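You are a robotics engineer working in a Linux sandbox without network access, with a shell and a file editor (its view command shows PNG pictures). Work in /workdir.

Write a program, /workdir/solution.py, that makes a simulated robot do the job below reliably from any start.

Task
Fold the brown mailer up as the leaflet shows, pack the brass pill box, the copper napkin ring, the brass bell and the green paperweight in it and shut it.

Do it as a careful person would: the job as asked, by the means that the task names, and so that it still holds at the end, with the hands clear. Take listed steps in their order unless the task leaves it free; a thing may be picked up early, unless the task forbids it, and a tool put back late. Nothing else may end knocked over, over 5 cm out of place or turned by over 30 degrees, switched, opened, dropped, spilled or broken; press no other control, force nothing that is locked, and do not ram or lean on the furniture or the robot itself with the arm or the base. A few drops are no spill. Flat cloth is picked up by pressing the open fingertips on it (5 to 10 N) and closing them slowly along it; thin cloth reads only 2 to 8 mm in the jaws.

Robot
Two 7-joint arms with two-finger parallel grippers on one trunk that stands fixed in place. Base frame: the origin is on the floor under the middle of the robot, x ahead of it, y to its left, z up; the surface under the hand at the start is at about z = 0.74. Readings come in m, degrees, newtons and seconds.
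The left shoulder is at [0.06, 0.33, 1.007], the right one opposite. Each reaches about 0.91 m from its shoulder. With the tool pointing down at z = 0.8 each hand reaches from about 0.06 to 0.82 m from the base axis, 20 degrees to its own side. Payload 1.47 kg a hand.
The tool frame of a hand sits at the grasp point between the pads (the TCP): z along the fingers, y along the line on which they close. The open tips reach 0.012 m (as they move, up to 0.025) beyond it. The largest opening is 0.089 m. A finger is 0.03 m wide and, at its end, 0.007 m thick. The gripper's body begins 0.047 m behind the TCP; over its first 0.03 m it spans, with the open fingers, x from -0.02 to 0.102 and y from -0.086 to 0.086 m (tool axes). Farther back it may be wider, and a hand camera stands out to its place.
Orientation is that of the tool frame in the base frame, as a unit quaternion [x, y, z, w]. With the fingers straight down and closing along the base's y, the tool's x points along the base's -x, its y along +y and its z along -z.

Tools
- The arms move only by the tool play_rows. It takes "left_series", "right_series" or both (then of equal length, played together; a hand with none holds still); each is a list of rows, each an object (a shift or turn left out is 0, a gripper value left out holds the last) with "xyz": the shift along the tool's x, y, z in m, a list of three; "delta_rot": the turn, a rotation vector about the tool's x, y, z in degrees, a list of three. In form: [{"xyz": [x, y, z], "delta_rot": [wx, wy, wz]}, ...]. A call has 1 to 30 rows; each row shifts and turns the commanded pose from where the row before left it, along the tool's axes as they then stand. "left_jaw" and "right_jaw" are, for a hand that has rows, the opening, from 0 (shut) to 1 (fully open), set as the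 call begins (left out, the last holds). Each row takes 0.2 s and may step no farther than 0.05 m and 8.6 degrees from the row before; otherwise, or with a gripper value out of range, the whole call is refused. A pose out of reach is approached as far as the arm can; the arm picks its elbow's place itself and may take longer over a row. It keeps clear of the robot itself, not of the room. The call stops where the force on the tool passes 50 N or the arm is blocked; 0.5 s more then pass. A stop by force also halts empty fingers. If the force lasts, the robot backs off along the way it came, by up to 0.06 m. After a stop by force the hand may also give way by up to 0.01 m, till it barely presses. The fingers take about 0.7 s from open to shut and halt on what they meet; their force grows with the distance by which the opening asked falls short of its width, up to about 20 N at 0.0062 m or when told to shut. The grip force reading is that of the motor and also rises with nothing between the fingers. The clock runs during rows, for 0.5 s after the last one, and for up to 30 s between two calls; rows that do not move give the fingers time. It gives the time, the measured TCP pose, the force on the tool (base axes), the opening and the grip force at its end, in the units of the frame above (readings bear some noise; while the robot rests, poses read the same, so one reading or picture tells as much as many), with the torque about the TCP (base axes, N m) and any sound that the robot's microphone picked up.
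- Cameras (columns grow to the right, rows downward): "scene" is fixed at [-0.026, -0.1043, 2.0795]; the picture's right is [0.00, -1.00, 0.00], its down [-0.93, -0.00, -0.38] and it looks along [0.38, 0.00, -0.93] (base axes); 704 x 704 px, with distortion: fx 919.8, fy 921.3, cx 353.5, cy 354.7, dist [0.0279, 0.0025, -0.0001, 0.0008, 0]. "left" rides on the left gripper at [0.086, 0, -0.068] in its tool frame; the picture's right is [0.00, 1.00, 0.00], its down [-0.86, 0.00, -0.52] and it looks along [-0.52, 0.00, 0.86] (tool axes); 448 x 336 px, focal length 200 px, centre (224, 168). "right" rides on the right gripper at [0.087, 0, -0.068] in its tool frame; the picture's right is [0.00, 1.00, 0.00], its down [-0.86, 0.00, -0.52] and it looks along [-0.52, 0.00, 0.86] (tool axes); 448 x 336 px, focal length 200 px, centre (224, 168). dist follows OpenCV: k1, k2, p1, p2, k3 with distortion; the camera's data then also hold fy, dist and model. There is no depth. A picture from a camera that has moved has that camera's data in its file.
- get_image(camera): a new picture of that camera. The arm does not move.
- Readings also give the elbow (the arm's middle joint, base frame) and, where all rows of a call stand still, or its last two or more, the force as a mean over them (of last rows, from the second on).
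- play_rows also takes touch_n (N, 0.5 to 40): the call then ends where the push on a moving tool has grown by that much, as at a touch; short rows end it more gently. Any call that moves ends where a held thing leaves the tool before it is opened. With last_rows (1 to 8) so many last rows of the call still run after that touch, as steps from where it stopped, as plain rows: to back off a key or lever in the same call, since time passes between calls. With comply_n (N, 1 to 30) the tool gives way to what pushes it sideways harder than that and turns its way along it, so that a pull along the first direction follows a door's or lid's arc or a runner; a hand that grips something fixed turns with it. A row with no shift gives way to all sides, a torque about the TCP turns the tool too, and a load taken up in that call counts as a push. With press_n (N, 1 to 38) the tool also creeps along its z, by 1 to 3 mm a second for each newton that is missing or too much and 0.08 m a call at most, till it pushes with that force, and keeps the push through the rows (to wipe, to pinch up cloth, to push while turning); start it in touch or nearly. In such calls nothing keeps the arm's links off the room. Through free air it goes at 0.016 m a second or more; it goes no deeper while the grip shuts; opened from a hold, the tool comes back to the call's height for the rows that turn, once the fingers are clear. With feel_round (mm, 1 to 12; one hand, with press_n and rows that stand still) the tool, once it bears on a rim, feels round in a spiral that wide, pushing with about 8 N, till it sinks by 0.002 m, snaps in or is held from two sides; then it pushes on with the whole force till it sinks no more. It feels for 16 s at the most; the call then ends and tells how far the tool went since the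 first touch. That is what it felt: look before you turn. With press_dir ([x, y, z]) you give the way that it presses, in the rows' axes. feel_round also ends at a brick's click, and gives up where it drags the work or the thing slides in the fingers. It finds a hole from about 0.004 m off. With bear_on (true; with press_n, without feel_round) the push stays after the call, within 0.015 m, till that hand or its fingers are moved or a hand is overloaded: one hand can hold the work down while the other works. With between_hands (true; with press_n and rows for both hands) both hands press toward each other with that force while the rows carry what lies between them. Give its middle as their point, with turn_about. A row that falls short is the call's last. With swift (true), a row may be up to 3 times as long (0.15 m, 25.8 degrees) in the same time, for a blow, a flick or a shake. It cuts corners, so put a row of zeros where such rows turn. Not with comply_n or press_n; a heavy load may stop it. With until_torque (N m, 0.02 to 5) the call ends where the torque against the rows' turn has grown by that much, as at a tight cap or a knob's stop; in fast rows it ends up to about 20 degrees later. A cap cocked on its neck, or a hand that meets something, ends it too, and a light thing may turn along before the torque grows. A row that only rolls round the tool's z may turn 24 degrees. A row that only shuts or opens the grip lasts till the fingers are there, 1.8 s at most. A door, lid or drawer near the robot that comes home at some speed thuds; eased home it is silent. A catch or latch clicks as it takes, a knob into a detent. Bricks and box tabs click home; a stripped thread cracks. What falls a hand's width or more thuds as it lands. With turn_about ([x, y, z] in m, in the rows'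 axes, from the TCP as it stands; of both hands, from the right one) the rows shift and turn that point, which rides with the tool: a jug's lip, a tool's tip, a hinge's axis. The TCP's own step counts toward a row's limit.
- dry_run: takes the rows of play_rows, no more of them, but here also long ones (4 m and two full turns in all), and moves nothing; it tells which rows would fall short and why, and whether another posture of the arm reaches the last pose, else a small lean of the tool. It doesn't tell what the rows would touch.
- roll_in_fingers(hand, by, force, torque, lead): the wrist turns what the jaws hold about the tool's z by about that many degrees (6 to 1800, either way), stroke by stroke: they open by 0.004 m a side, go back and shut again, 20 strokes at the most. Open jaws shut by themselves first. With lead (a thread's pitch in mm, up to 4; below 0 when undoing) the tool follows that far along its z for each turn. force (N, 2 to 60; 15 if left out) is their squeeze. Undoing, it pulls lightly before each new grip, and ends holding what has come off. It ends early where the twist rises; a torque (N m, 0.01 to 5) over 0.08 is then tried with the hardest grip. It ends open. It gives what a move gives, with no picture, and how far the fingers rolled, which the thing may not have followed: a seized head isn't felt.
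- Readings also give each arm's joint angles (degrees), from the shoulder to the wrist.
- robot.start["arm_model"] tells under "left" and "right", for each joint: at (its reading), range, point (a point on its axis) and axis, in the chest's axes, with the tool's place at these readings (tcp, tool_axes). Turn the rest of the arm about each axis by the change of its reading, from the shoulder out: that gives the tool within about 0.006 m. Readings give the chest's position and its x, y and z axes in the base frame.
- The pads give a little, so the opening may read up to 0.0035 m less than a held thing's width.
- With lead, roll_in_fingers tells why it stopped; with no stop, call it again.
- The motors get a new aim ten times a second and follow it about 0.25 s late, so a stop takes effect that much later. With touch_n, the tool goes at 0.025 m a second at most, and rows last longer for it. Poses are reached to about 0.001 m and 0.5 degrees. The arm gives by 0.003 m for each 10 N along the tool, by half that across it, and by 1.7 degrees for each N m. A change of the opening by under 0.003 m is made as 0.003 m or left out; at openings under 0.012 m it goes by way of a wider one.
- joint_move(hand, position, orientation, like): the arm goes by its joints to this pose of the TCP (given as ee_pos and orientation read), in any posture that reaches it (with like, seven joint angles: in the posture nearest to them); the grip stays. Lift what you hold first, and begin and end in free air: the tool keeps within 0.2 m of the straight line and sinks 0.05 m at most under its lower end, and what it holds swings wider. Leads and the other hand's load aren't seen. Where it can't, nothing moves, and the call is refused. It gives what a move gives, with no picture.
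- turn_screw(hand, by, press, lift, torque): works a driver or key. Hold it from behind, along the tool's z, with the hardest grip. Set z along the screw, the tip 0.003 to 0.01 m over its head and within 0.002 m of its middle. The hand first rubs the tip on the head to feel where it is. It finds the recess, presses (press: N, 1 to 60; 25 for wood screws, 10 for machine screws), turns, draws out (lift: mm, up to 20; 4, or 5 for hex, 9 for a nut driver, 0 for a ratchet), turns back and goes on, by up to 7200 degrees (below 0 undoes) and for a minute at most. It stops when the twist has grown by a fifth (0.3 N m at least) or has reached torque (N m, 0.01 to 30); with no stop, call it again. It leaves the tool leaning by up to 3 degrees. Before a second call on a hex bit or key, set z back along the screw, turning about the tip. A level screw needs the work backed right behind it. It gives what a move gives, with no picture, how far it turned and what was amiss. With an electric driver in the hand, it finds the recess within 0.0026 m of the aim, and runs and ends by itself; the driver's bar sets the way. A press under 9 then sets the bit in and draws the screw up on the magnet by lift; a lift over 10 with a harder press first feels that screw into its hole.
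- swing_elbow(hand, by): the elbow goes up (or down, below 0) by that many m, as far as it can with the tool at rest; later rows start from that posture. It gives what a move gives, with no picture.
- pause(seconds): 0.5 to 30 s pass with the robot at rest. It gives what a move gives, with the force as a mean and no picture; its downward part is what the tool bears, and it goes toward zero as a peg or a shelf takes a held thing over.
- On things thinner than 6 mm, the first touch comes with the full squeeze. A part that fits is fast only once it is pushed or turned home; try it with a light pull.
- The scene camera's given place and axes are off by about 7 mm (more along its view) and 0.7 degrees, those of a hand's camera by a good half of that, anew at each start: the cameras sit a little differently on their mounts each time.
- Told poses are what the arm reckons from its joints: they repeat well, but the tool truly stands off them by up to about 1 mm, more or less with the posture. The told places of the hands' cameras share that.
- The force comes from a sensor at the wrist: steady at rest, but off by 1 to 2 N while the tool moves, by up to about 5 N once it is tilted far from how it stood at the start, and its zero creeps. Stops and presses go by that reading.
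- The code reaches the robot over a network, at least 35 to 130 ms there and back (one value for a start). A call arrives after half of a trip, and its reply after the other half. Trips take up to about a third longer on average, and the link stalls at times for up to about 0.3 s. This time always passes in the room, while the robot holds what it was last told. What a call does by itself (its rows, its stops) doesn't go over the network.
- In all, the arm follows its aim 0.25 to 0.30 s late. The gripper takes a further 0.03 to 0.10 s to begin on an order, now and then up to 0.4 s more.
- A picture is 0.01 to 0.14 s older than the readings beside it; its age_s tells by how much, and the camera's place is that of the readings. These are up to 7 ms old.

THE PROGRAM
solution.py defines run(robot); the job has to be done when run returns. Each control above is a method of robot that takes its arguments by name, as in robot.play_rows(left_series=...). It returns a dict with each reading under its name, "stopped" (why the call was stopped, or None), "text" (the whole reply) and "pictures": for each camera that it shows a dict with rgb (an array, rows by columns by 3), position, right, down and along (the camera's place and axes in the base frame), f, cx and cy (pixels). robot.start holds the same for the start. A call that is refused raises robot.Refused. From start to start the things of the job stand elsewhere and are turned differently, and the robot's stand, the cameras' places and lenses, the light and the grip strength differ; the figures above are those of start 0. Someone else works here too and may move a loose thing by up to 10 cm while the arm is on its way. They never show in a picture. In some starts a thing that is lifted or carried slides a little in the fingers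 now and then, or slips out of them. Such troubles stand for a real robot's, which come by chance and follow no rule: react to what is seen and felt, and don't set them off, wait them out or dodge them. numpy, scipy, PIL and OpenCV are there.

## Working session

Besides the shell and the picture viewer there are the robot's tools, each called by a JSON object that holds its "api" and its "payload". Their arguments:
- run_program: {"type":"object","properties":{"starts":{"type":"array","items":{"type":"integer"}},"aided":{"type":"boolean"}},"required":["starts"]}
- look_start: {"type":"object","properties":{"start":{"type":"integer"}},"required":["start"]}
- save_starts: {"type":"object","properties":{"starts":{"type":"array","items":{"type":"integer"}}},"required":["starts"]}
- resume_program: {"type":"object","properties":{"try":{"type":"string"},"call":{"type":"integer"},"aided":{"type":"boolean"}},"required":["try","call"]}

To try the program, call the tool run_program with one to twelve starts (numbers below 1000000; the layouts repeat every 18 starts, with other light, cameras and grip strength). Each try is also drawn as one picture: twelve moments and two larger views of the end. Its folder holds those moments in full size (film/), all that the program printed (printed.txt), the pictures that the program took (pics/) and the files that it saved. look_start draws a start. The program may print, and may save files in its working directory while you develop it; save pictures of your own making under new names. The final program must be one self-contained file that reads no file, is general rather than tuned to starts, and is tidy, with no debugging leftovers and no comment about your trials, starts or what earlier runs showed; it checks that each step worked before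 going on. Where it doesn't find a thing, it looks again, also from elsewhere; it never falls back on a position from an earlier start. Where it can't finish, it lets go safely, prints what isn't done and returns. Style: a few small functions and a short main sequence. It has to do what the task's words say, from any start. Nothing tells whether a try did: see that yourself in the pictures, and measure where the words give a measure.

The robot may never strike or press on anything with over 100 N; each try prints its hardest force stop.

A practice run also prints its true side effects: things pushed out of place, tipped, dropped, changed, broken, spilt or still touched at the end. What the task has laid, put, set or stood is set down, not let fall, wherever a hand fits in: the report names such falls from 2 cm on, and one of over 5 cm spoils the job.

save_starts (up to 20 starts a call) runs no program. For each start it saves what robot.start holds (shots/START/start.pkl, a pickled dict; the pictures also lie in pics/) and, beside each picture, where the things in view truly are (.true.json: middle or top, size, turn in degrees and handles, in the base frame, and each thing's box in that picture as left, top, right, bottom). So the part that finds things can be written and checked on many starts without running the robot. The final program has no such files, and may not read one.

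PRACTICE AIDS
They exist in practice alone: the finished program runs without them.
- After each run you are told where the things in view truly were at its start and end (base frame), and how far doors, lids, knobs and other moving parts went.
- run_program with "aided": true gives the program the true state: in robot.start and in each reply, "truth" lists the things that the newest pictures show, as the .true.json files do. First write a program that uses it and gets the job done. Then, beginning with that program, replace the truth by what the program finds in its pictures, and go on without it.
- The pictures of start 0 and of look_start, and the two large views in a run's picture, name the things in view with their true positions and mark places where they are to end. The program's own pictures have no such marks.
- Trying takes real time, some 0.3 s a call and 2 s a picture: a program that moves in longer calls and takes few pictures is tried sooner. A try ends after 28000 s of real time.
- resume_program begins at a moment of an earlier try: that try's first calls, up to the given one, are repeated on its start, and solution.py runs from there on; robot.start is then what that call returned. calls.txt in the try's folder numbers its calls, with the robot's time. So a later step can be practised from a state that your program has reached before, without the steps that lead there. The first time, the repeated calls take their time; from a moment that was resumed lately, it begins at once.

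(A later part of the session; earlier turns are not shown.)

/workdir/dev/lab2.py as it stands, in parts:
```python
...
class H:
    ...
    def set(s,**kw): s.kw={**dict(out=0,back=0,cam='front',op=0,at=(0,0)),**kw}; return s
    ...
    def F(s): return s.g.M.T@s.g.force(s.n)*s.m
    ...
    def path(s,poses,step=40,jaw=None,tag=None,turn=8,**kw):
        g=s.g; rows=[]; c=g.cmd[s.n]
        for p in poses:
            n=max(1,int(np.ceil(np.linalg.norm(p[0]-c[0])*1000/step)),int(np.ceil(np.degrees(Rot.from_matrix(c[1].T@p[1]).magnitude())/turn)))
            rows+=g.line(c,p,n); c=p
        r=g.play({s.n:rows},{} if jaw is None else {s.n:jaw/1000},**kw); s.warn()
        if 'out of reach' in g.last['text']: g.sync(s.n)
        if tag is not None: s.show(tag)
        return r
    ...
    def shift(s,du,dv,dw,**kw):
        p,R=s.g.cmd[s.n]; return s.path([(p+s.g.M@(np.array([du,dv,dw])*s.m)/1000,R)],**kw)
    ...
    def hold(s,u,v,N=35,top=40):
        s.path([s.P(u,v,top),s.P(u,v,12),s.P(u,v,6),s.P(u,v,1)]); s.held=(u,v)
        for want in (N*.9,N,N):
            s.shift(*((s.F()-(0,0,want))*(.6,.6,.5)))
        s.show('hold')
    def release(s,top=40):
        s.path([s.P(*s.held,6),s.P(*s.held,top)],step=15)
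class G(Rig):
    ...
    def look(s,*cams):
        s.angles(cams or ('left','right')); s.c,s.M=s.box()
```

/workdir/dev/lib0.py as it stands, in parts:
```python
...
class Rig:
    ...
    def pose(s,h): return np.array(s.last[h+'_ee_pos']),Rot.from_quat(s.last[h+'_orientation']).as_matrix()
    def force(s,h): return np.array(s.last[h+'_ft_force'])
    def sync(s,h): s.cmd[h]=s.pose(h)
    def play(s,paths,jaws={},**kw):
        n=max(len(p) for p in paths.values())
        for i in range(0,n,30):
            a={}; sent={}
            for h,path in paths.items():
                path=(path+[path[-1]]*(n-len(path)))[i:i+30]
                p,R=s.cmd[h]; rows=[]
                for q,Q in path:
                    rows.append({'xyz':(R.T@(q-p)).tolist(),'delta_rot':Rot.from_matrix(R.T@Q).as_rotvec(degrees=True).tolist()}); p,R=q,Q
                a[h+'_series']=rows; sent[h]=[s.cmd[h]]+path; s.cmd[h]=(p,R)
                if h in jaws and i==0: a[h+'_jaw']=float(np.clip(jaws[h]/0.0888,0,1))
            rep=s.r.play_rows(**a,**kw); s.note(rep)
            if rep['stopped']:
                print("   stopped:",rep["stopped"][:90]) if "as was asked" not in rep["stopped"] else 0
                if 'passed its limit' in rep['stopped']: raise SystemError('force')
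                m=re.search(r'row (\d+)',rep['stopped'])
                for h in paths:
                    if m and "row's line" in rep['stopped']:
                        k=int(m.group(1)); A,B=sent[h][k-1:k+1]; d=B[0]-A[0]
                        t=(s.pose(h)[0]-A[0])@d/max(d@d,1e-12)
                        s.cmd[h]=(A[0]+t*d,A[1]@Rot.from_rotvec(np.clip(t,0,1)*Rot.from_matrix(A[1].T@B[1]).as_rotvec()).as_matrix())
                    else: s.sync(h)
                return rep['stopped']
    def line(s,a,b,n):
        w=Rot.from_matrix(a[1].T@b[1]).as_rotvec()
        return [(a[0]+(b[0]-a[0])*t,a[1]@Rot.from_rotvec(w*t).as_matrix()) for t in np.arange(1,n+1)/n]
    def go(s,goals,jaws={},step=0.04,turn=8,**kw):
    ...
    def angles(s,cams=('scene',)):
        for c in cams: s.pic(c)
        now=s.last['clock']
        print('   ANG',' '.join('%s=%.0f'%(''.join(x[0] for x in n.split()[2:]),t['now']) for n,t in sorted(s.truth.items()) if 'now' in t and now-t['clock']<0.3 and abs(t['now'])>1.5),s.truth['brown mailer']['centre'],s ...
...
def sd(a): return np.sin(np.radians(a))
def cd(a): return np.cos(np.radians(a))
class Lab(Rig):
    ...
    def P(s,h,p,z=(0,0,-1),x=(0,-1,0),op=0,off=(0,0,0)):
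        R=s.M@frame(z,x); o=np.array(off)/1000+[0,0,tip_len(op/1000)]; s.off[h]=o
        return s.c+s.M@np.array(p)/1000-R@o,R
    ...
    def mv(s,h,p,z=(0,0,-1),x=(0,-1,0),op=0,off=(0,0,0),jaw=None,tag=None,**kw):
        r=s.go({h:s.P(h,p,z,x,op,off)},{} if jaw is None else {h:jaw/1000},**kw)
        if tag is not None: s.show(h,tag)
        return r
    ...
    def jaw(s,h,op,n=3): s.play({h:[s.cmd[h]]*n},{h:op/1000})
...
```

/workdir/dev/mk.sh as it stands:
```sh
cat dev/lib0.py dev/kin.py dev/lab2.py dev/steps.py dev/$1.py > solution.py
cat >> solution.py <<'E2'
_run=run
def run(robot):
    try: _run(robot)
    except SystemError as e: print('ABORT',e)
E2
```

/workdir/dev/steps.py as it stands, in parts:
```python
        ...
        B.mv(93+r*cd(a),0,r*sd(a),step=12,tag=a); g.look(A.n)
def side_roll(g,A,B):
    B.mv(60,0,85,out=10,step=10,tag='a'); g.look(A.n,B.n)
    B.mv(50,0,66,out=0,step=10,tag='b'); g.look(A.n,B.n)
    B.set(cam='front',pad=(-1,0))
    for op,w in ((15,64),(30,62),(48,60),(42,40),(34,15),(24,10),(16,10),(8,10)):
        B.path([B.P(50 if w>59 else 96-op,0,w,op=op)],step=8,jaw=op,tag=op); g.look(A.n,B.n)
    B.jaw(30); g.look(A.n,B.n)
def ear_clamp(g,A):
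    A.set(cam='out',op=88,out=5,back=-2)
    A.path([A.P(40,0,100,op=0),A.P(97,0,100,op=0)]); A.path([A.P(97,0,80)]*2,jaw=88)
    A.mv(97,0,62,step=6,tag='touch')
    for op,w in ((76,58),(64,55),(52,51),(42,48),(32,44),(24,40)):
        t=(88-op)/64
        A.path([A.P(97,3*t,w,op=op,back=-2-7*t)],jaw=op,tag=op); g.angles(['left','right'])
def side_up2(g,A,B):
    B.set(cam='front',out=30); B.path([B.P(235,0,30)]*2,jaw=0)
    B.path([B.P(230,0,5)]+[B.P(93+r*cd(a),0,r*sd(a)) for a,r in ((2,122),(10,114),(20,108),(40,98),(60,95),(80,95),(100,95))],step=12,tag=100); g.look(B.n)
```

{"api": "resume_program", "payload": {"try": "032_start17", "call": 144, "aided": true}}

```text
start 17: the program ran to its end; ended at 216 s after 60 calls; force stops 0; side effects: none; picture: runs/033_start17/film.png
truly, at the start (base frame, m): brown mailer middle [0.475, -0.036, 0.741], turned -85.0 degrees; brass pill box middle [0.407, 0.306, 0.751], turned 72.0 degrees; brown mailer inside top [0.479, -0.036, 0.743], turned -85.0 degrees; copper napkin ring middle [0.607, 0.298, 0.753], turned 92.0 degrees; brass bell middle [0.394, -0.298, 0.756], turned -61.0 degrees; green paperweight middle [0.634, -0.183, 0.749], turned 23.0 degrees; brown mailer left inner wall middle [0.459, 0.15, 0.741], turned to 0.0 degrees (shut 90.0, open 0.0); brown mailer left wall top middle [0.461, 0.118, 0.741], turned to 0.0 degrees (shut 90.0, open 0.0); brown mailer left outer wall middle [0.464, 0.086, 0.741], turned to -0.0 degrees (shut 90.0, open 0.0); brown mailer left back ear middle [0.551, 0.087, 0.741], turned to 0.0 degrees (shut 90.0, open 0.0); brown mailer left front ear middle [0.378, 0.072, 0.741], turned to -0.0 degrees (shut 90.0, open 0.0); brown mailer right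 front ear middle [0.398, -0.16, 0.741], turned to -0.0 degrees (shut 90.0, open 0.0); brown mailer right wall top middle [0.488, -0.191, 0.741], turned to 0.0 degrees (shut 90.0, open 0.0); brown mailer right inner wall middle [0.491, -0.222, 0.741], turned to 0.0 degrees (shut 90.0, open 0.0); brown mailer right outer wall middle [0.485, -0.159, 0.741], turned to -0.0 degrees (shut 90.0, open 0.0); brown mailer left lid wing middle [0.641, 0.082, 0.741], turned to 0.0 degrees (shut 90.0, open 0.0)
truly, at the end (base frame, m): brown mailer middle [0.478, -0.071, 0.742], turned -86.0 degrees; brown mailer inside top [0.482, -0.07, 0.743], turned -86.0 degrees; copper napkin ring middle [0.607, 0.298, 0.753], turned 92.0 degrees; brass bell middle [0.392, -0.377, 0.756], turned -60.0 degrees; green paperweight middle [0.634, -0.183, 0.749], turned 23.0 degrees; brown mailer right outer wall middle [0.485, -0.193, 0.742], turned to 0.0 degrees (shut 90.0, open 0.0); brown mailer left outer wall middle [0.47, 0.052, 0.742], turned to 0.4 degrees (shut 90.0, open 0.0); brown mailer left wall top middle [0.468, 0.084, 0.742], turned to 0.0 degrees (shut 90.0, open 0.0); brown mailer right front ear middle [0.429, -0.168, 0.779], turned to 80.9 degrees (shut 90.0, open 0.0); brown mailer right back ear middle [0.543, -0.162, 0.779], turned to 78.3 degrees (shut 90.0, open 0.0); brown mailer left front ear middle [0.415, 0.028, 0.778], turned to 62.4 degrees (shut 90.0, open 0.0); brown mailer left back ear middle [0.532, 0.034, 0.778], turned to 64.9 degrees (shut 90.0, open 0.0); brown mailer right wall top middle [0.487, -0.225, 0.742], turned to -1.3 degrees (shut 90.0, open 0.0); brown mailer left inner wall middle [0.466, 0.116, 0.742], turned to -0.0 degrees (shut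 90.0, open 0.0); brown mailer right inner wall middle [0.489, -0.256, 0.747], turned to 11.5 degrees (shut 90.0, open 0.0); brown mailer front wall middle [0.402, -0.075, 0.765], turned to 53.4 degrees (shut 90.0, open 0.0)
truly, parts that move: brown mailer left inner wall turns from 90 (shut) to 0 (open) degrees: 0 at the start, 0 to 0 on the way, -0 at the end; brown mailer left wall top turns from 90 (shut) to 0 (open) degrees: 0 at the start, 0 to 0 on the way, 0 at the end; brown mailer left outer wall turns from 90 (shut) to 0 (open) degrees: -0 at the start, -0 to 0.4 on the way, 0.4 at the end; brown mailer left back ear turns from 90 (shut) to 0 (open) degrees: 0 at the start, 0 to 82.4 on the way, 64.9 at the end; brown mailer left front ear turns from 90 (shut) to 0 (open) degrees: -0 at the start, -0 to 80.7 on the way, 62.4 at the end; brown mailer right front ear turns from 90 (shut) to 0 (open) degrees: -0 at the start, -1.2 to 159.2 on the way, 80.9 at the end; brown mailer right wall top turns from 90 (shut) to 0 (open) degrees: 0 at the start, -1.4 to 11.2 on the way, -1.3 at the end; brown mailer right inner wall turns from 90 (shut) to 0 (open) degrees: 0 at the start, 0 to 40 on the way, 11.5 at the end
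   ANG bw=52 fw=60 lbe=82 lfe=81 rfe=81 riw=12 [0.481, -0.05, 0.741] -88.0 0
touch l [100.3  -5.6  44. ] F [0.2 0.1 0.4] op 86.1 t 186.2
76 l [100.1  -5.3  40.1] F [0.1 0.  0.3] op 75.7 t 187.5
   ANG lbe=45 lfe=36 llw=21 rbe=78 rfe=81 riw=12 [0.479, -0.073, 0.742] -87.0 0
64 l [100.8  -4.8  37.5] F [0.2 0.1 0.3] op 64.4 t 188.4
   ANG lbe=49 lfe=39 rbe=78 rfe=81 riw=12 [0.479, -0.073, 0.742] -87.0 0
52 l [100.6  -4.4  32.6] F [ 0.7 -0.2  1.7] op 51.3 t 190.7
   ANG lbe=53 lfe=40 rbe=78 rfe=81 riw=12 [0.479, -0.073, 0.742] -88.0 0
42 l [100.4  -4.3  28.9] F [ 0.1  0.2 -0.1] op 42.3 t 192.3
   ANG lbe=64 lfe=42 rbe=78 rfe=81 riw=12 [0.479, -0.074, 0.742] -87.0 0
32 l [100.6  -3.6  25.8] F [-0.1  0.2 -0.1] op 31.9 t 193.4
   ANG lbe=64 lfe=52 rbe=78 rfe=81 riw=12 [0.478, -0.074, 0.742] -87.0 0
24 l [100.5  -3.1  21.9] F [-0.2 -0.1  0.2] op 24.1 t 194.8
   ANG lbe=64 lfe=60 rbe=78 rfe=81 riw=12 [0.478, -0.074, 0.742] -87.0 0
100 r [76.7  0.6 93.7] F [-0.4 -0.8 -0.2] op 0.0 t 201.1
   ANG bw=47 fw=53 lbe=65 lfe=62 rbe=78 rfe=81 [0.478, -0.07, 0.742] -86.0 0
a r [61.2  1.  84.5] F [-0.3 -0.7 -0.2] op 0.0 t 202.5
   ANG bw=47 fw=53 lbe=65 lfe=62 rbe=78 rfe=81 [0.478, -0.07, 0.742] -86.0 0
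b r [50.8  0.1 66.2] F [-0.8 -0.4 -0.3] op 0.0 t 204.6
   ANG bw=47 fw=53 lbe=65 lfe=62 rbe=78 rfe=81 [0.478, -0.071, 0.742] -86.0 0
15 r [51.1  0.3 63.9] F [-0.8 -0.6 -0.2] op 14.8 t 205.7
   ANG bw=47 fw=53 lbe=65 lfe=62 rbe=78 rfe=81 [0.478, -0.071, 0.742] -86.0 0
30 r [50.3 -0.1 62.3] F [-0.8 -0.4 -0.3] op 29.9 t 206.5
   ANG bw=47 fw=53 lbe=65 lfe=62 rbe=78 rfe=81 [0.478, -0.071, 0.742] -86.0 0
48 r [49.9 -0.1 59.6] F [-1.  -0.5 -0.2] op 48.1 t 207.6
   ANG fw=53 lbe=65 lfe=62 rbe=78 rfe=81 [0.478, -0.071, 0.742] -86.0 0
42 r [54.7 -0.2 40. ] F [-0.8 -0.4 -0.2] op 42.0 t 208.9
   ANG fw=53 lbe=65 lfe=62 rbe=78 rfe=81 [0.478, -0.071, 0.742] -86.0 0
34 r [62.8 -0.5 14.9] F [-0.9 -0.4  0. ] op 33.9 t 210.4
   ANG lbe=65 lfe=62 rbe=78 rfe=81 riw=12 [0.478, -0.071, 0.742] -86.0 0
24 r [72.6 -0.5  9.6] F [-1.  -0.6 -0.3] op 24.1 t 211.8
   ANG lbe=65 lfe=62 rbe=78 rfe=81 riw=12 [0.478, -0.071, 0.742] -86.0 0
16 r [80.1 -0.4  9.5] F [-1.2 -0.7 -0.3] op 15.9 t 212.7
   ANG lbe=65 lfe=62 rbe=78 rfe=81 riw=12 [0.478, -0.071, 0.742] -86.0 0
8 r [88.2 -0.4  9.8] F [-0.8 -0.6 -0.3] op 8.1 t 214.2
   ANG lbe=65 lfe=62 rbe=78 rfe=81 riw=12 [0.478, -0.071, 0.742] -86.0 0
   ANG lbe=65 lfe=62 rbe=78 rfe=81 riw=12 [0.478, -0.071, 0.742] -86.0 0
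```

```bash
cd /workdir; cat runs/033*/printed.txt | head -14
```

```text
   ANG bw=52 fw=60 lbe=82 lfe=81 rfe=81 riw=12 [0.481, -0.05, 0.741] -88.0 0
touch l [100.3  -5.6  44. ] F [0.2 0.1 0.4] op 86.1 t 186.2
76 l [100.1  -5.3  40.1] F [0.1 0.  0.3] op 75.7 t 187.5
   ANG lbe=45 lfe=36 llw=21 rbe=78 rfe=81 riw=12 [0.479, -0.073, 0.742] -87.0 0
64 l [100.8  -4.8  37.5] F [0.2 0.1 0.3] op 64.4 t 188.4
   ANG lbe=49 lfe=39 rbe=78 rfe=81 riw=12 [0.479, -0.073, 0.742] -87.0 0
52 l [100.6  -4.4  32.6] F [ 0.7 -0.2  1.7] op 51.3 t 190.7
   ANG lbe=53 lfe=40 rbe=78 rfe=81 riw=12 [0.479, -0.073, 0.742] -88.0 0
42 l [100.4  -4.3  28.9] F [ 0.1  0.2 -0.1] op 42.3 t 192.3
   ANG lbe=64 lfe=42 rbe=78 rfe=81 riw=12 [0.479, -0.074, 0.742] -87.0 0
32 l [100.6  -3.6  25.8] F [-0.1  0.2 -0.1] op 31.9 t 193.4
   ANG lbe=64 lfe=52 rbe=78 rfe=81 riw=12 [0.478, -0.074, 0.742] -87.0 0
24 l [100.5  -3.1  21.9] F [-0.2 -0.1  0.2] op 24.1 t 194.8
   ANG lbe=64 lfe=60 rbe=78 rfe=81 riw=12 [0.478, -0.074, 0.742] -87.0 0
```

```bash
cd /workdir; python3 - <<'EOF'
s=open('/workdir/dev/lib0.py').read()
s=s.replace("                return rep['stopped']\n","""                return rep['stopped']
        for h in paths:
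            if np.linalg.norm(s.force(h))<2 and np.linalg.norm(s.pose(h)[0]-s.cmd[h][0])>.0035: print('   resync',h,s.pose(h)[0]-s.cmd[h][0]); s.sync(h)
""")
open('/workdir/dev/lib0.py','w').write(s)
EOF
sh dev/mk.sh e13
```

```text
(no output)
```

{"api": "resume_program", "payload": {"try": "032_start17", "call": 144, "aided": true}}

```text
start 17: the program ran to its end; ended at 214 s after 60 calls; force stops 0; side effects: order box left front ear is still touched; order box left back ear is still touched; order box left dust is still touched; picture: runs/034_start17/film.png
truly, at the start (base frame, m): brown mailer middle [0.475, -0.036, 0.741], turned -85.0 degrees; brass pill box middle [0.407, 0.306, 0.751], turned 72.0 degrees; brown mailer inside top [0.479, -0.036, 0.743], turned -85.0 degrees; copper napkin ring middle [0.607, 0.298, 0.753], turned 92.0 degrees; brass bell middle [0.394, -0.298, 0.756], turned -61.0 degrees; green paperweight middle [0.634, -0.183, 0.749], turned 23.0 degrees; brown mailer left inner wall middle [0.459, 0.15, 0.741], turned to 0.0 degrees (shut 90.0, open 0.0); brown mailer left wall top middle [0.461, 0.118, 0.741], turned to 0.0 degrees (shut 90.0, open 0.0); brown mailer left outer wall middle [0.464, 0.086, 0.741], turned to -0.0 degrees (shut 90.0, open 0.0); brown mailer left back ear middle [0.551, 0.087, 0.741], turned to 0.0 degrees (shut 90.0, open 0.0); brown mailer left front ear middle [0.378, 0.072, 0.741], turned to -0.0 degrees (shut 90.0, open 0.0); brown mailer right front ear middle [0.398, -0.16, 0.741], turned to -0.0 degrees (shut 90.0, open 0.0); brown mailer right wall top middle [0.488, -0.191, 0.741], turned to 0.0 degrees (shut 90.0, open 0.0); brown mailer right inner wall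 middle [0.491, -0.222, 0.741], turned to 0.0 degrees (shut 90.0, open 0.0); brown mailer right outer wall middle [0.485, -0.159, 0.741], turned to -0.0 degrees (shut 90.0, open 0.0); brown mailer left lid wing middle [0.641, 0.082, 0.741], turned to 0.0 degrees (shut 90.0, open 0.0)
truly, at the end (base frame, m): brown mailer middle [0.478, -0.047, 0.742], turned -88.0 degrees; brass pill box middle [0.407, 0.306, 0.751], turned 72.0 degrees; brown mailer inside top [0.482, -0.046, 0.743], turned -88.0 degrees; copper napkin ring middle [0.607, 0.298, 0.753], turned 92.0 degrees; brass bell middle [0.392, -0.377, 0.756], turned -60.0 degrees; green paperweight middle [0.634, -0.183, 0.749], turned 23.0 degrees; brown mailer right front ear middle [0.45, -0.142, 0.768], turned to 81.3 degrees (shut 90.0, open 0.0); brown mailer right back ear middle [0.515, -0.14, 0.769], turned to 78.6 degrees (shut 90.0, open 0.0); brown mailer right outer wall middle [0.483, -0.169, 0.742], turned to 1.2 degrees (shut 90.0, open 0.0); brown mailer left back ear middle [0.508, 0.047, 0.769], turned to 84.4 degrees (shut 90.0, open 0.0); brown mailer left front ear middle [0.443, 0.046, 0.768], turned to 82.4 degrees (shut 90.0, open 0.0); brown mailer right wall top middle [0.484, -0.201, 0.743], turned to -0.8 degrees (shut 90.0, open 0.0); brown mailer left outer wall middle [0.474, 0.076, 0.742], turned to 0.1 degrees (shut 90.0, open 0.0); brown mailer left lid wing middle [0.532, 0.059, 0.858], turned to 10.1 degrees (shut 90.0, open 0.0); brown mailer right inner wall middle [0.485, -0.225, 0.762], turned to 42.4 degrees (shut 90.0, open 0.0); brown mailer left wall top middle [0.472, 0.108, 0.742], turned to 0.0 degrees (shut 90.0, open 0.0)
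truly, parts that move: brown mailer left inner wall turns from 90 (shut) to 0 (open) degrees: 0 at the start, 0 to 0 on the way, -0 at the end; brown mailer left wall top turns from 90 (shut) to 0 (open) degrees: 0 at the start, 0 to 0 on the way, 0 at the end; brown mailer left outer wall turns from 90 (shut) to 0 (open) degrees: -0 at the start, -0 to 3.8 on the way, 0.1 at the end; brown mailer left back ear turns from 90 (shut) to 0 (open) degrees: 0 at the start, 0 to 88.6 on the way, 84.4 at the end; brown mailer left front ear turns from 90 (shut) to 0 (open) degrees: -0 at the start, -0 to 85.8 on the way, 82.4 at the end; brown mailer right front ear turns from 90 (shut) to 0 (open) degrees: -0 at the start, -0 to 98.2 on the way, 81.3 at the end; brown mailer right wall top turns from 90 (shut) to 0 (open) degrees: 0 at the start, -1.4 to 0 on the way, -0.8 at the end; brown mailer right inner wall turns from 90 (shut) to 0 (open) degrees: 0 at the start, 0 to 42.6 on the way, 42.4 at the end
 [0.1 0.5 2.5] op 88.7 t 185.2
76 l [96.1  2.1 61.8] F [0.1 0.7 5.4] op 76.8 t 186.6
   ANG bw=58 fw=70 lbe=83 lfe=81 llw=21 riw=12 [0.478, -0.047, 0.741] -88.0 0
64 l [95.9  2.1 58.9] F [-0.   0.   5.1] op 64.7 t 187.5
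   ANG bw=65 fw=77 lbe=83 lfe=81 llw=21 riw=12 [0.478, -0.047, 0.741] -88.0 0
52 l [95.7  2.3 54.9] F [0.3 0.3 5.7] op 52.8 t 189.0
   ANG bw=72 fw=84 lbe=83 lfe=82 llw=21 riw=12 [0.478, -0.047, 0.741] -88.0 0
42 l [95.8  2.7 51.7] F [ 0.  -0.2  4.9] op 41.5 t 190.4
   ANG bw=79 fw=88 lbe=83 lfe=82 llw=21 riw=12 [0.478, -0.047, 0.741] -88.0 0
32 l [95.7  3.5 48.3] F [-0.1 -0.3  5.6] op 31.9 t 191.8
   ANG bw=84 fw=90 lbe=83 lfe=82 llw=20 riw=12 [0.478, -0.047, 0.741] -88.0 0
24 l [95.5  4.6 45.6] F [ 0.  -0.6  6.9] op 22.0 t 193.3
   ANG bw=88 fw=90 lbe=83 lfe=82 llw=13 l=-2 riw=12 [0.478, -0.047, 0.741] -88.0 0
100 r [76.4  0.5 93.4] F [-0.3 -0.6 -0.1] op 0.0 t 199.5
   ANG bw=90 lbe=89 lfe=86 llw=14 low=4 rbe=78 rfe=81 riw=43 [0.478, -0.046, 0.748] -88.0 4
a r [60.5  0.3 85. ] F [-0.6 -0.9 -0.3] op 0.0 t 200.9
   ANG bw=90 lbe=88 lfe=85 llw=14 low=3 l=-2 rbe=78 rfe=81 [0.478, -0.046, 0.747] -88.0 3
b r [49.9  1.  66.3] F [-0.5 -0.7 -0.2] op 0.0 t 202.2
   ANG bw=90 fw=90 lbe=88 lfe=85 llw=13 low=3 l=-2 rbe=78 rfe=81 [0.478, -0.046, 0.746] -88.0 3
15 r [49.6  0.7 63.5] F [-0.9 -0.6 -0.1] op 14.8 t 203.7
   ANG bw=90 fw=90 lbe=88 lfe=85 llw=13 low=3 l=-2 rbe=78 rfe=81 [0.478, -0.046, 0.746] -88.0 3
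30 r [50.2  0.4 61.8] F [-1.  -0.6 -0.4] op 29.9 t 204.6
   ANG bw=90 lbe=87 lfe=85 llw=13 low=3 l=-2 rbe=78 rfe=81 [0.478, -0.046, 0.746] -88.0 3
48 r [49.9  0.7 59.9] F [-0.8 -0.6 -0.2] op 48.1 t 205.7
   ANG bw=90 lbe=87 lfe=85 llw=13 low=3 rbe=78 rfe=81 [0.478, -0.046, 0.746] -88.0 3
42 r [56.1  1.3 44.4] F [ 1.7 -3.9  9.9] op 43.5 t 206.9
   ANG fw=90 lbe=85 lfe=83 llw=12 rbe=86 rfe=89 [0.478, -0.047, 0.741] -88.0 0
34 r [61.8  0.2 14.3] F [-0.5 -0.5 -0.1] op 35.1 t 208.4
   ANG bw=90 fw=92 lbe=84 lfe=82 llw=10 rbe=95 rfe=95 [0.478, -0.047, 0.742] -88.0 0
24 r [71.4  0.4  9.1] F [-0.7 -0.6 -0.2] op 23.5 t 209.3
   ANG fw=92 lbe=84 lfe=82 llw=10 rbe=85 rfe=85 riw=42 [0.478, -0.047, 0.742] -88.0 0
16 r [79.6  0.7  9.2] F [-0.9 -0.6  0. ] op 15.9 t 210.7
   ANG lbe=84 lfe=82 llw=10 rbe=85 rfe=85 riw=42 [0.478, -0.047, 0.742] -88.0 0
8 r [87.6  0.4  9.7] F [-0.6 -0.4  0. ] op 7.5 t 212.2
   ANG lbe=84 lfe=82 llw=10 rbe=85 rfe=85 riw=42 [0.478, -0.047, 0.741] -88.0 0
   ANG lbe=84 lfe=82 llw=10 rbe=79 rfe=81 riw=42 [0.478, -0.047, 0.742] -88.0 0
```

```bash
cd /workdir; cat runs/034*/printed.txt | head -7
```

```text
   ANG bw=52 fw=60 lbe=82 lfe=81 rbe=78 rfe=81 riw=12 [0.481, -0.05, 0.741] -88.0 0
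   resync left [-0.0064  0.0039 -0.0203]
touch l [96.7  0.7 64.7] F [0.1 0.5 2.5] op 88.7 t 185.2
76 l [96.1  2.1 61.8] F [0.1 0.7 5.4] op 76.8 t 186.6
   ANG bw=58 fw=70 lbe=83 lfe=81 llw=21 riw=12 [0.478, -0.047, 0.741] -88.0 0
64 l [95.9  2.1 58.9] F [-0.   0.   5.1] op 64.7 t 187.5
   ANG bw=65 fw=77 lbe=83 lfe=81 llw=21 riw=12 [0.478, -0.047, 0.741] -88.0 0
```

```bash
cd /workdir; python3 - <<'EOF'
s=open('/workdir/dev/steps.py').read()
a=s.index('def side_roll')
s=s[:a]+'''def side_roll(g,A,B):
    B.set(cam='front',out=30)
    B.path([B.P(93+r*cd(a),0,r*sd(a),out=30-a/4) for a,r in ((45,95),(60,90),(80,85),(100,85))],step=12,tag=100); g.look(A.n,B.n)
    B.mv(60,0,80,out=0,step=10,tag='a'); g.look(A.n,B.n)
    B.mv(55,0,66,out=0,step=10,tag='b'); g.look(A.n,B.n)
    B.set(cam='front',pad=(-1,0))
    for op,w in ((22,64),(44,60),(40,40),(34,15),(24,10),(16,10),(8,10)):
        B.path([B.P(55 if w>59 else 96-op,0,w,op=op)],step=8,jaw=op,tag=op); g.look(A.n,B.n)
    B.jaw(30); g.look(A.n,B.n,'scene')
def ear_clamp(g,A):
    A.set(cam='out',op=88,out=5,back=-2)
    A.path([A.P(40,0,100,op=0),A.P(97,0,100,op=0)]); A.path([A.P(97,0,80)]*2,jaw=88)
    A.mv(97,0,62,step=6)
    for op,w in ((76,58),(64,55),(52,51),(42,48),(32,44),(24,40)):
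        t=(88-op)/64
        A.path([A.P(97-25*t*t,3*t,w,op=op,back=-2-7*t)],jaw=op)
    A.shift(0,0,-5,tag='clamp'); g.look('left','right')
def side_up2(g,A,B):
    B.set(cam='front',out=44); B.path([B.P(235,0,30)]*2,jaw=0)
    B.path([B.P(230,0,6),B.P(170,0,6)],step=12,tag='wedge'); g.look(A.n)
    B.path([B.P(93+77*cd(a),0,77*sd(a),out=44-max(0,a-30)*.5) for a in range(10,125,10)],tag='raised'); g.look(A.n)
    B.path([B.P(93+77*cd(a),0,77*sd(a),out=44-max(0,a-30)*.4) for a in range(110,39,-15)]); g.look(A.n)
'''
open('/workdir/dev/steps.py','w').write(s)
EOF
cat > dev/e13.py <<'EOF'
def run(robot):
    g=G(robot); g.look('left','right')
    side_up2(g,g.L,g.R)
    g.L.set(cam='out',out=15); g.L.mv(20,0,60)
    ear_clamp(g,g.L)
    side_roll(g,g.L,g.R)
EOF
sh dev/mk.sh e13
```

```text
(no output)
```

{"api": "resume_program", "payload": {"try": "032_start17", "call": 144, "aided": true}}

```text
start 17: the program ran to its end; ended at 217 s after 56 calls; force stops 0; side effects: order box right front ear is still touched; order box right inner is still touched; picture: runs/035_start17/film.png
truly, at the start (base frame, m): brown mailer middle [0.475, -0.036, 0.741], turned -85.0 degrees; brass pill box middle [0.407, 0.306, 0.751], turned 72.0 degrees; brown mailer inside top [0.479, -0.036, 0.743], turned -85.0 degrees; copper napkin ring middle [0.607, 0.298, 0.753], turned 92.0 degrees; brass bell middle [0.394, -0.298, 0.756], turned -61.0 degrees; green paperweight middle [0.634, -0.183, 0.749], turned 23.0 degrees; brown mailer left inner wall middle [0.459, 0.15, 0.741], turned to 0.0 degrees (shut 90.0, open 0.0); brown mailer left wall top middle [0.461, 0.118, 0.741], turned to 0.0 degrees (shut 90.0, open 0.0); brown mailer left outer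 wall middle [0.464, 0.086, 0.741], turned to -0.0 degrees (shut 90.0, open 0.0); brown mailer left back ear middle [0.551, 0.087, 0.741], turned to 0.0 degrees (shut 90.0, open 0.0); brown mailer left front ear middle [0.378, 0.072, 0.741], turned to -0.0 degrees (shut 90.0, open 0.0); brown mailer right front ear middle [0.398, -0.16, 0.741], turned to -0.0 degrees (shut 90.0, open 0.0); brown mailer right wall top middle [0.488, -0.191, 0.741], turned to 0.0 degrees (shut 90.0, open 0.0); brown mailer right inner wall middle [0.491, -0.222, 0.741], turned to 0.0 degrees (shut 90.0, open 0.0); brown mailer right outer wall middle [0.485, -0.159, 0.741], turned to -0.0 degrees (shut 90.0, open 0.0); brown mailer left lid wing middle [0.641, 0.082, 0.741], turned to 0.0 degrees (shut 90.0, open 0.0)
truly, at the end (base frame, m): brown mailer middle [0.504, 0.149, 0.742], turned -100.0 degrees; brown mailer inside top [0.508, 0.148, 0.743], turned -100.0 degrees; copper napkin ring middle [0.61, 0.299, 0.753], turned 92.0 degrees; brass bell middle [0.392, -0.377, 0.756], turned -60.0 degrees; green paperweight middle [0.634, -0.183, 0.749], turned 23.0 degrees; brown mailer right outer wall middle [0.484, 0.034, 0.759], turned to 35.7 degrees (shut 90.0, open 0.0); brown mailer right front ear middle [0.436, 0.061, 0.778], turned to 70.8 degrees (shut 90.0, open 0.0); brown mailer right inner wall middle [0.478, 0.005, 0.808], turned to 51.8 degrees (shut 90.0, open 0.0); brown mailer right wall top middle [0.479, 0.008, 0.778], turned to 1.8 degrees (shut 90.0, open 0.0); brown mailer right back ear middle [0.54, 0.046, 0.779], turned to 78.2 degrees (shut 90.0, open 0.0); brown mailer front wall middle [0.432, 0.162, 0.766], turned to 59.4 degrees (shut 90.0, open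 0.0); brown mailer back wall middle [0.579, 0.136, 0.766], turned to 55.7 degrees (shut 90.0, open 0.0); brown mailer right lid wing middle [0.609, 0.025, 0.838], turned to 0.5 degrees (shut 90.0, open 0.0); brown mailer lid middle [0.627, 0.127, 0.837], turned to -0.4 degrees (shut 90.0, open 0.0); brown mailer left front ear middle [0.471, 0.251, 0.778], turned to 79.9 degrees (shut 90.0, open 0.0); brown mailer left back ear middle [0.573, 0.232, 0.779], turned to 81.9 degrees (shut 90.0, open 0.0)
truly, parts that move: brown mailer left inner wall turns from 90 (shut) to 0 (open) degrees: 0 at the start, 0 to 0 on the way, 0 at the end; brown mailer left wall top turns from 90 (shut) to 0 (open) degrees: 0 at the start, 0 to 0 on the way, 0 at the end; brown mailer left outer wall turns from 90 (shut) to 0 (open) degrees: -0 at the start, -0 to 0.1 on the way, 0 at the end; brown mailer left back ear turns from 90 (shut) to 0 (open) degrees: 0 at the start, 0 to 96.5 on the way, 81.9 at the end; brown mailer left front ear turns from 90 (shut) to 0 (open) degrees: -0 at the start, -0 to 80.7 on the way, 79.9 at the end; brown mailer right front ear turns from 90 (shut) to 0 (open) degrees: -0 at the start, -0 to 86.9 on the way, 70.8 at the end; brown mailer right wall top turns from 90 (shut) to 0 (open) degrees: 0 at the start, -1.4 to 10.6 on the way, 1.8 at the end; brown mailer right inner wall turns from 90 (shut) to 0 (open) degrees: 0 at the start, 0 to 92.5 on the way, 51.8 at the end
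 hand out of reach, approached as far as the arm can: row 1 (row 1: the arm would meet the other arm; short by 0.01 m and 1.0 degrees)
b r [147.5  11.2  81.8] F [15.4 -0.9  2. ] op 0.0 t 206.1
   ANG bw=56 fw=59 lfe=80 llw=20 rbe=78 rfe=81 riw=56 row=40 rwt=3 [0.501, 0.121, 0.741] -99.0 0
     ! right hand out of reach, approached as far as the arm can: row 1 (row 1: joint 7 at its end (1 is at the shoulder); short by 0.007 m and 0.0 degrees)
22 r [137.3  11.6  80.8] F [14.7  5.2 -1.2] op 22.0 t 207.5
   ANG bw=56 fw=59 lfe=80 rbe=78 rfe=80 riw=56 row=40 rwt=3 [0.503, 0.135, 0.741] -100.0 0
     ! right hand out of reach, approached as far as the arm can: row 1 (row 1: joint 7 at its end (1 is at the shoulder); short by 0.008 m and 1.0 degrees)
44 r [141.3  13.2  82.1] F [15.4  5.8 -2.3] op 43.2 t 209.0
   ANG bw=56 fw=59 lfe=80 rbe=78 rfe=73 riw=56 row=41 rwt=3 [0.504, 0.142, 0.742] -100.0 0
     ! right hand out of reach, approached as far as the arm can: row 1 (row 1: joint 7 at its end (1 is at the shoulder); short by 0.007 m and 0.0 degrees)
40 r [150.2  13.5  81.8] F [15.1  5.7 -2.2] op 40.0 t 210.4
   ANG bw=56 fw=59 lfe=80 rbe=78 rfe=71 riw=56 row=40 rwt=2 [0.504, 0.144, 0.741] -100.0 0
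     ! right hand out of reach, approached as far as the arm can: row 1 (row 1: the arm would meet the other arm; short by 0.008 m and 0.0 degrees)
34 r [155.   14.3  81.1] F [14.8  5.4 -2.4] op 33.9 t 211.8
   ANG bw=56 fw=59 lfe=80 rbe=78 rfe=71 riw=54 row=38 rwt=2 [0.504, 0.145, 0.741] -100.0 0
     ! right hand out of reach, approached as far as the arm can: row 1 (row 1: the arm would meet the other arm; short by 0.008 m and 0.0 degrees)
24 r [160.8  15.2  80.1] F [14.9  5.1 -2.2] op 24.1 t 213.3
   ANG bw=56 fw=59 lfe=80 rbe=78 rfe=71 riw=52 row=36 rwt=2 [0.504, 0.145, 0.741] -100.0 0
     ! right hand out of reach, approached as far as the arm can: row 1 (row 1: the arm would meet the other arm; short by 0.008 m and 0.0 degrees)
16 r [165.6  15.1  80. ] F [14.7  5.6 -2.3] op 15.9 t 214.7
   ANG bw=56 fw=59 lfe=80 rbe=78 rfe=71 riw=51 row=34 rwt=2 [0.504, 0.146, 0.741] -100.0 0
     ! right hand out of reach, approached as far as the arm can: row 1 (row 1: the arm would meet the other arm; short by 0.008 m and 0.0 degrees)
8 r [169.9  15.8  80.1] F [14.7  5.1 -2.2] op 8.1 t 215.8
   ANG bw=56 fw=59 lfe=80 rbe=78 rfe=71 riw=50 row=33 [0.504, 0.146, 0.741] -100.0 0
   ANG bw=56 fw=59 lbe=82 lfe=80 rbe=78 rfe=71 riw=52 row=36 rwt=2 [0.504, 0.149, 0.741] -100.0 0
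```

```bash
cd /workdir; cat runs/035*/printed.txt | head -14 | cut -c1-170
```

```text
   ANG bw=52 fw=60 lbe=82 lfe=81 rbe=78 rfe=81 riw=12 [0.481, -0.05, 0.741] -88.0 0
wedge r [192.2   5.9  12.2] F [27.6 -1.  10.4] op 0.0 t 184.0
   ANG bw=52 fw=60 lbe=82 lfe=80 rbe=78 rfe=81 riw=23 [0.484, -0.032, 0.741] -88.0 0
raised r [58.2  1.  71.4] F [ 7.3 -3.4  8.6] op 0.0 t 187.2
   ANG bw=53 fw=59 lbe=82 lfe=80 rbe=102 rfe=87 riw=92 row=69 rwt=11 [0.486, -0.021, 0.741] -87.0 0
   ANG bw=53 fw=59 lbe=82 lfe=80 rbe=78 rfe=81 riw=77 row=31 rwt=5 [0.486, -0.022, 0.741] -87.0 0
   resync left [-0.0063  0.0045 -0.0195]
clamp l [71.7  3.3 35.4] F [-0.3  0.3  0.3] op 24.1 t 199.7
   ANG bw=62 fw=59 lbe=82 lfe=80 rbe=78 rfe=81 riw=50 row=33 [0.485, -0.005, 0.741] -89.0 0
100 r [78.8  0.8 83.6] F [-0.6 -0.7  0. ] op 0.0 t 202.9
   ANG bw=58 fw=59 lbe=82 lfe=80 rbe=78 rfe=81 riw=54 row=40 rwt=2 [0.493, 0.067, 0.742] -96.0 0
     ! right hand out of reach, approached as far as the arm can: row 8 (row 8: the arm would meet the other arm; short by 0.009 m and 1.0 degrees)
a r [95.4  5.9 81.7] F [15.6 -1.6  2.2] op 0.0 t 205.2
   ANG bw=56 fw=59 lbe=82 lfe=80 llw=20 rbe=78 rfe=81 riw=57 row=41 rwt=3 [0.501, 0.119, 0.741] -99.0 0
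```

```bash
cd /workdir; python3 - <<'EOF'
s=open('/workdir/dev/steps.py').read()
a=s.index('def side_roll'); b=s.index('def ear_clamp'); c=s.index('def side_up2')
s=s[:a]+s[b:c]+'''def side_arc(B,a): return B.P(93+76*cd(a),0,1.5+76*sd(a),out=np.interp(a,(10,100),(30,5)))
def side_up2(g,A,B):
    B.set(cam='front',op=44,pad=(1,0),out=10); B.path([B.P(235,0,30)]*2,jaw=44)
    B.path([B.P(222,0,25),B.P(220,0,5)]+[B.P(157+54*cd(a)-2,0,max(5,56*sd(a)-9)) for a in (14,22,30,40,52)]+[B.P(168,0,8,out=30)],step=8,tag='wedge'); g.look(A.n)
    B.path([side_arc(B,a) for a in range(10,125,10)],tag='raised'); g.look(A.n)
    B.path([side_arc(B,a) for a in range(110,49,-15)]); g.look(A.n)
def side_roll(g,A,B):
    B.path([side_arc(B,a) for a in range(60,91,10)],tag='again'); g.angles([A.n,B.n])
    for u,w,op,out in ((96,66,44,0),(96,56,44,0),(96,45,42,0),(96,30,38,0),(96,12,34,0),(96,10,24,0),(96,10,16,0),(94,10,6,0)):
        B.path([B.P(u,0,w,op=op,out=out)],step=6,jaw=op,tag=(w,op)); g.angles([A.n,B.n])
        if np.linalg.norm(B.F())>20: break
    B.jaw(30); g.look(A.n,B.n,'scene')
'''
open('/workdir/dev/steps.py','w').write(s)
s=open('/workdir/dev/lab2.py').read()
s=s.replace("        if 'out of reach' in g.last['text']: g.sync(s.n)","        if 'out of reach' in g.last['text']: raise SystemError('reach')")
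open('/workdir/dev/lab2.py','w').write(s)
EOF
cat > dev/e13.py <<'EOF'
def run(robot):
    g=G(robot); g.look('left','right')
    g.L.set(cam='out',out=15); g.L.mv(20,0,60); g.L.set(cam='out',out=22); g.L.hold(45,0,28)
    side_up2(g,g.L,g.R)
    g.L.release(60)
    ear_clamp(g,g.L)
    side_roll(g,g.L,g.R)
EOF
sh dev/mk.sh e13
```

```text
(no output)
```

{"api": "resume_program", "payload": {"try": "032_start17", "call": 144, "aided": true}}

```text
start 17: the program ran to its end; ended at 217 s after 40 calls; force stops 1, the hardest at 55 N; side effects: order box left front ear is still touched; order box left back ear is still touched; order box right side is still touched; order box right roll is still touched; order box right inner is still touched; picture: runs/036_start17/film.png
truly, at the start (base frame, m): brown mailer middle [0.475, -0.036, 0.741], turned -85.0 degrees; brass pill box middle [0.407, 0.306, 0.751], turned 72.0 degrees; brown mailer inside top [0.479, -0.036, 0.743], turned -85.0 degrees; copper napkin ring middle [0.607, 0.298, 0.753], turned 92.0 degrees; brass bell middle [0.394, -0.298, 0.756], turned -61.0 degrees; green paperweight middle [0.634, -0.183, 0.749], turned 23.0 degrees; brown mailer left inner wall middle [0.459, 0.15, 0.741], turned to 0.0 degrees (shut 90.0, open 0.0); brown mailer left wall top middle [0.461, 0.118, 0.741], turned to 0.0 degrees (shut 90.0, open 0.0); brown mailer left outer wall middle [0.464, 0.086, 0.741], turned to -0.0 degrees (shut 90.0, open 0.0); brown mailer left back ear middle [0.551, 0.087, 0.741], turned to 0.0 degrees (shut 90.0, open 0.0); brown mailer left front ear middle [0.378, 0.072, 0.741], turned to -0.0 degrees (shut 90.0, open 0.0); brown mailer right front ear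 middle [0.398, -0.16, 0.741], turned to -0.0 degrees (shut 90.0, open 0.0); brown mailer right wall top middle [0.488, -0.191, 0.741], turned to 0.0 degrees (shut 90.0, open 0.0); brown mailer right inner wall middle [0.491, -0.222, 0.741], turned to 0.0 degrees (shut 90.0, open 0.0); brown mailer right outer wall middle [0.485, -0.159, 0.741], turned to -0.0 degrees (shut 90.0, open 0.0); brown mailer left lid wing middle [0.641, 0.082, 0.741], turned to 0.0 degrees (shut 90.0, open 0.0)
truly, at the end (base frame, m): brown mailer middle [0.478, -0.047, 0.741], turned -88.0 degrees; brown mailer inside top [0.482, -0.047, 0.743], turned -88.0 degrees; copper napkin ring middle [0.607, 0.298, 0.753], turned 92.0 degrees; brass bell middle [0.392, -0.377, 0.756], turned -60.0 degrees; green paperweight middle [0.634, -0.183, 0.749], turned 23.0 degrees; brown mailer right inner wall middle [0.481, -0.131, 0.834], turned to 17.1 degrees (shut 90.0, open 0.0); brown mailer right wall top middle [0.481, -0.14, 0.803], turned to 0.5 degrees (shut 90.0, open 0.0); brown mailer right outer wall middle [0.481, -0.14, 0.771], turned to 90.1 degrees (shut 90.0, open 0.0); brown mailer left back ear middle [0.51, 0.034, 0.769], turned to 112.4 degrees (shut 90.0, open 0.0); brown mailer left front ear middle [0.441, 0.033, 0.769], turned to 110.0 degrees (shut 90.0, open 0.0); brown mailer right back ear middle [0.514, -0.136, 0.769], turned to 89.6 degrees (shut 90.0, open 0.0); brown mailer right front ear middle [0.449, -0.138, 0.769], turned to 89.6 degrees (shut 90.0, open 0.0); brown mailer left lid wing middle [0.526, 0.057, 0.858], turned to 20.7 degrees (shut 90.0, open 0.0); brown mailer right lid wing middle [0.541, -0.148, 0.858], turned to 0.4 degrees (shut 90.0,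 open 0.0); brown mailer left outer wall middle [0.473, 0.075, 0.742], turned to 0.0 degrees (shut 90.0, open 0.0); brown mailer back wall middle [0.537, -0.045, 0.771], turned to 90.0 degrees (shut 90.0, open 0.0)
truly, parts that move: brown mailer left inner wall turns from 90 (shut) to 0 (open) degrees: 0 at the start, 0 to 0 on the way, -0 at the end; brown mailer left wall top turns from 90 (shut) to 0 (open) degrees: 0 at the start, 0 to 0 on the way, 0 at the end; brown mailer left outer wall turns from 90 (shut) to 0 (open) degrees: -0 at the start, -0 to -0 on the way, 0 at the end; brown mailer left back ear turns from 90 (shut) to 0 (open) degrees: 0 at the start, 0 to 112.4 on the way, 112.4 at the end; brown mailer left front ear turns from 90 (shut) to 0 (open) degrees: -0 at the start, -0 to 110 on the way, 110 at the end; brown mailer right front ear turns from 90 (shut) to 0 (open) degrees: -0 at the start, -0 to 145.3 on the way, 89.6 at the end; brown mailer right wall top turns from 90 (shut) to 0 (open) degrees: 0 at the start, -1.4 to 11.6 on the way, 0.5 at the end; brown mailer right inner wall turns from 90 (shut) to 0 (open) degrees: 0 at the start, 0 to 28.6 on the way, 17.1 at the end
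   ANG bw=52 fw=60 lbe=82 lfe=81 rbe=78 rfe=81 riw=12 [0.481, -0.05, 0.741] -88.0 0
   resync left [-0.0061  0.0038 -0.0199]
hold l [44.7  2.2  8.4] F [ 1.8 -2.9 28.3] op 0.0 t 185.3
wedge r [167.9   0.3   8.5] F [-0.1 -0.2 -0.7] op 44.1 t 190.8
   ANG bw=52 fw=60 lbe=80 lfe=80 rbe=78 rfe=81 riw=28 row=9 rwt=7 [0.479, -0.048, 0.741] -88.0 0
raised r [56.6  0.7 69.2] F [ 2.3 -1.5  1.8] op 44.4 t 193.9
   ANG bw=51 fw=59 lbe=80 lfe=80 rbe=133 rfe=145 riw=29 row=111 rwt=12 [0.479, -0.048, 0.741] -88.0 0
   ANG bw=50 fw=57 lbe=80 lfe=80 rbe=78 rfe=81 riw=17 row=53 [0.479, -0.048, 0.741] -88.0 0
clamp l [69.6  4.9 41.5] F [-0.6 -0.   8.9] op 23.2 t 210.3
   ANG bw=91 lbe=112 lfe=109 llw=21 rbe=87 rfe=88 riw=17 row=49 [0.477, -0.047, 0.741] -88.0 0
again r [93.3  0.6 77.7] F [-0.1 -0.5  0. ] op 44.1 t 211.8
   ANG lbe=112 lfe=110 llw=21 rbe=89 rfe=90 riw=17 row=88 [0.477, -0.047, 0.741] -88.0 0
(66, 44) r [96.7  0.7 66.4] F [ 0.1 -0.3  0. ] op 44.1 t 213.1
   ANG bw=91 lbe=112 lfe=110 llw=21 rbe=89 rfe=90 riw=17 row=88 [0.477, -0.047, 0.741] -88.0 0
(56, 44) r [96.8  0.5 56.5] F [ 0.1 -0.6  0. ] op 44.1 t 214.2
   ANG bw=91 lbe=112 lfe=110 llw=21 rbe=90 rfe=90 riw=17 row=88 [0.477, -0.047, 0.741] -88.0 0
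(45, 42) r [96.1  0.3 51.7] F [ 0.3 -7.1 15.5] op 42.0 t 215.2
   ANG bw=91 lbe=112 lfe=110 llw=21 rbe=90 rfe=90 riw=19 row=89 [0.477, -0.047, 0.741] -88.0 0
   stopped: stopped in row 3 (right hand): the force on the tool passed its limit at 55 N (the reading
ABORT force
```

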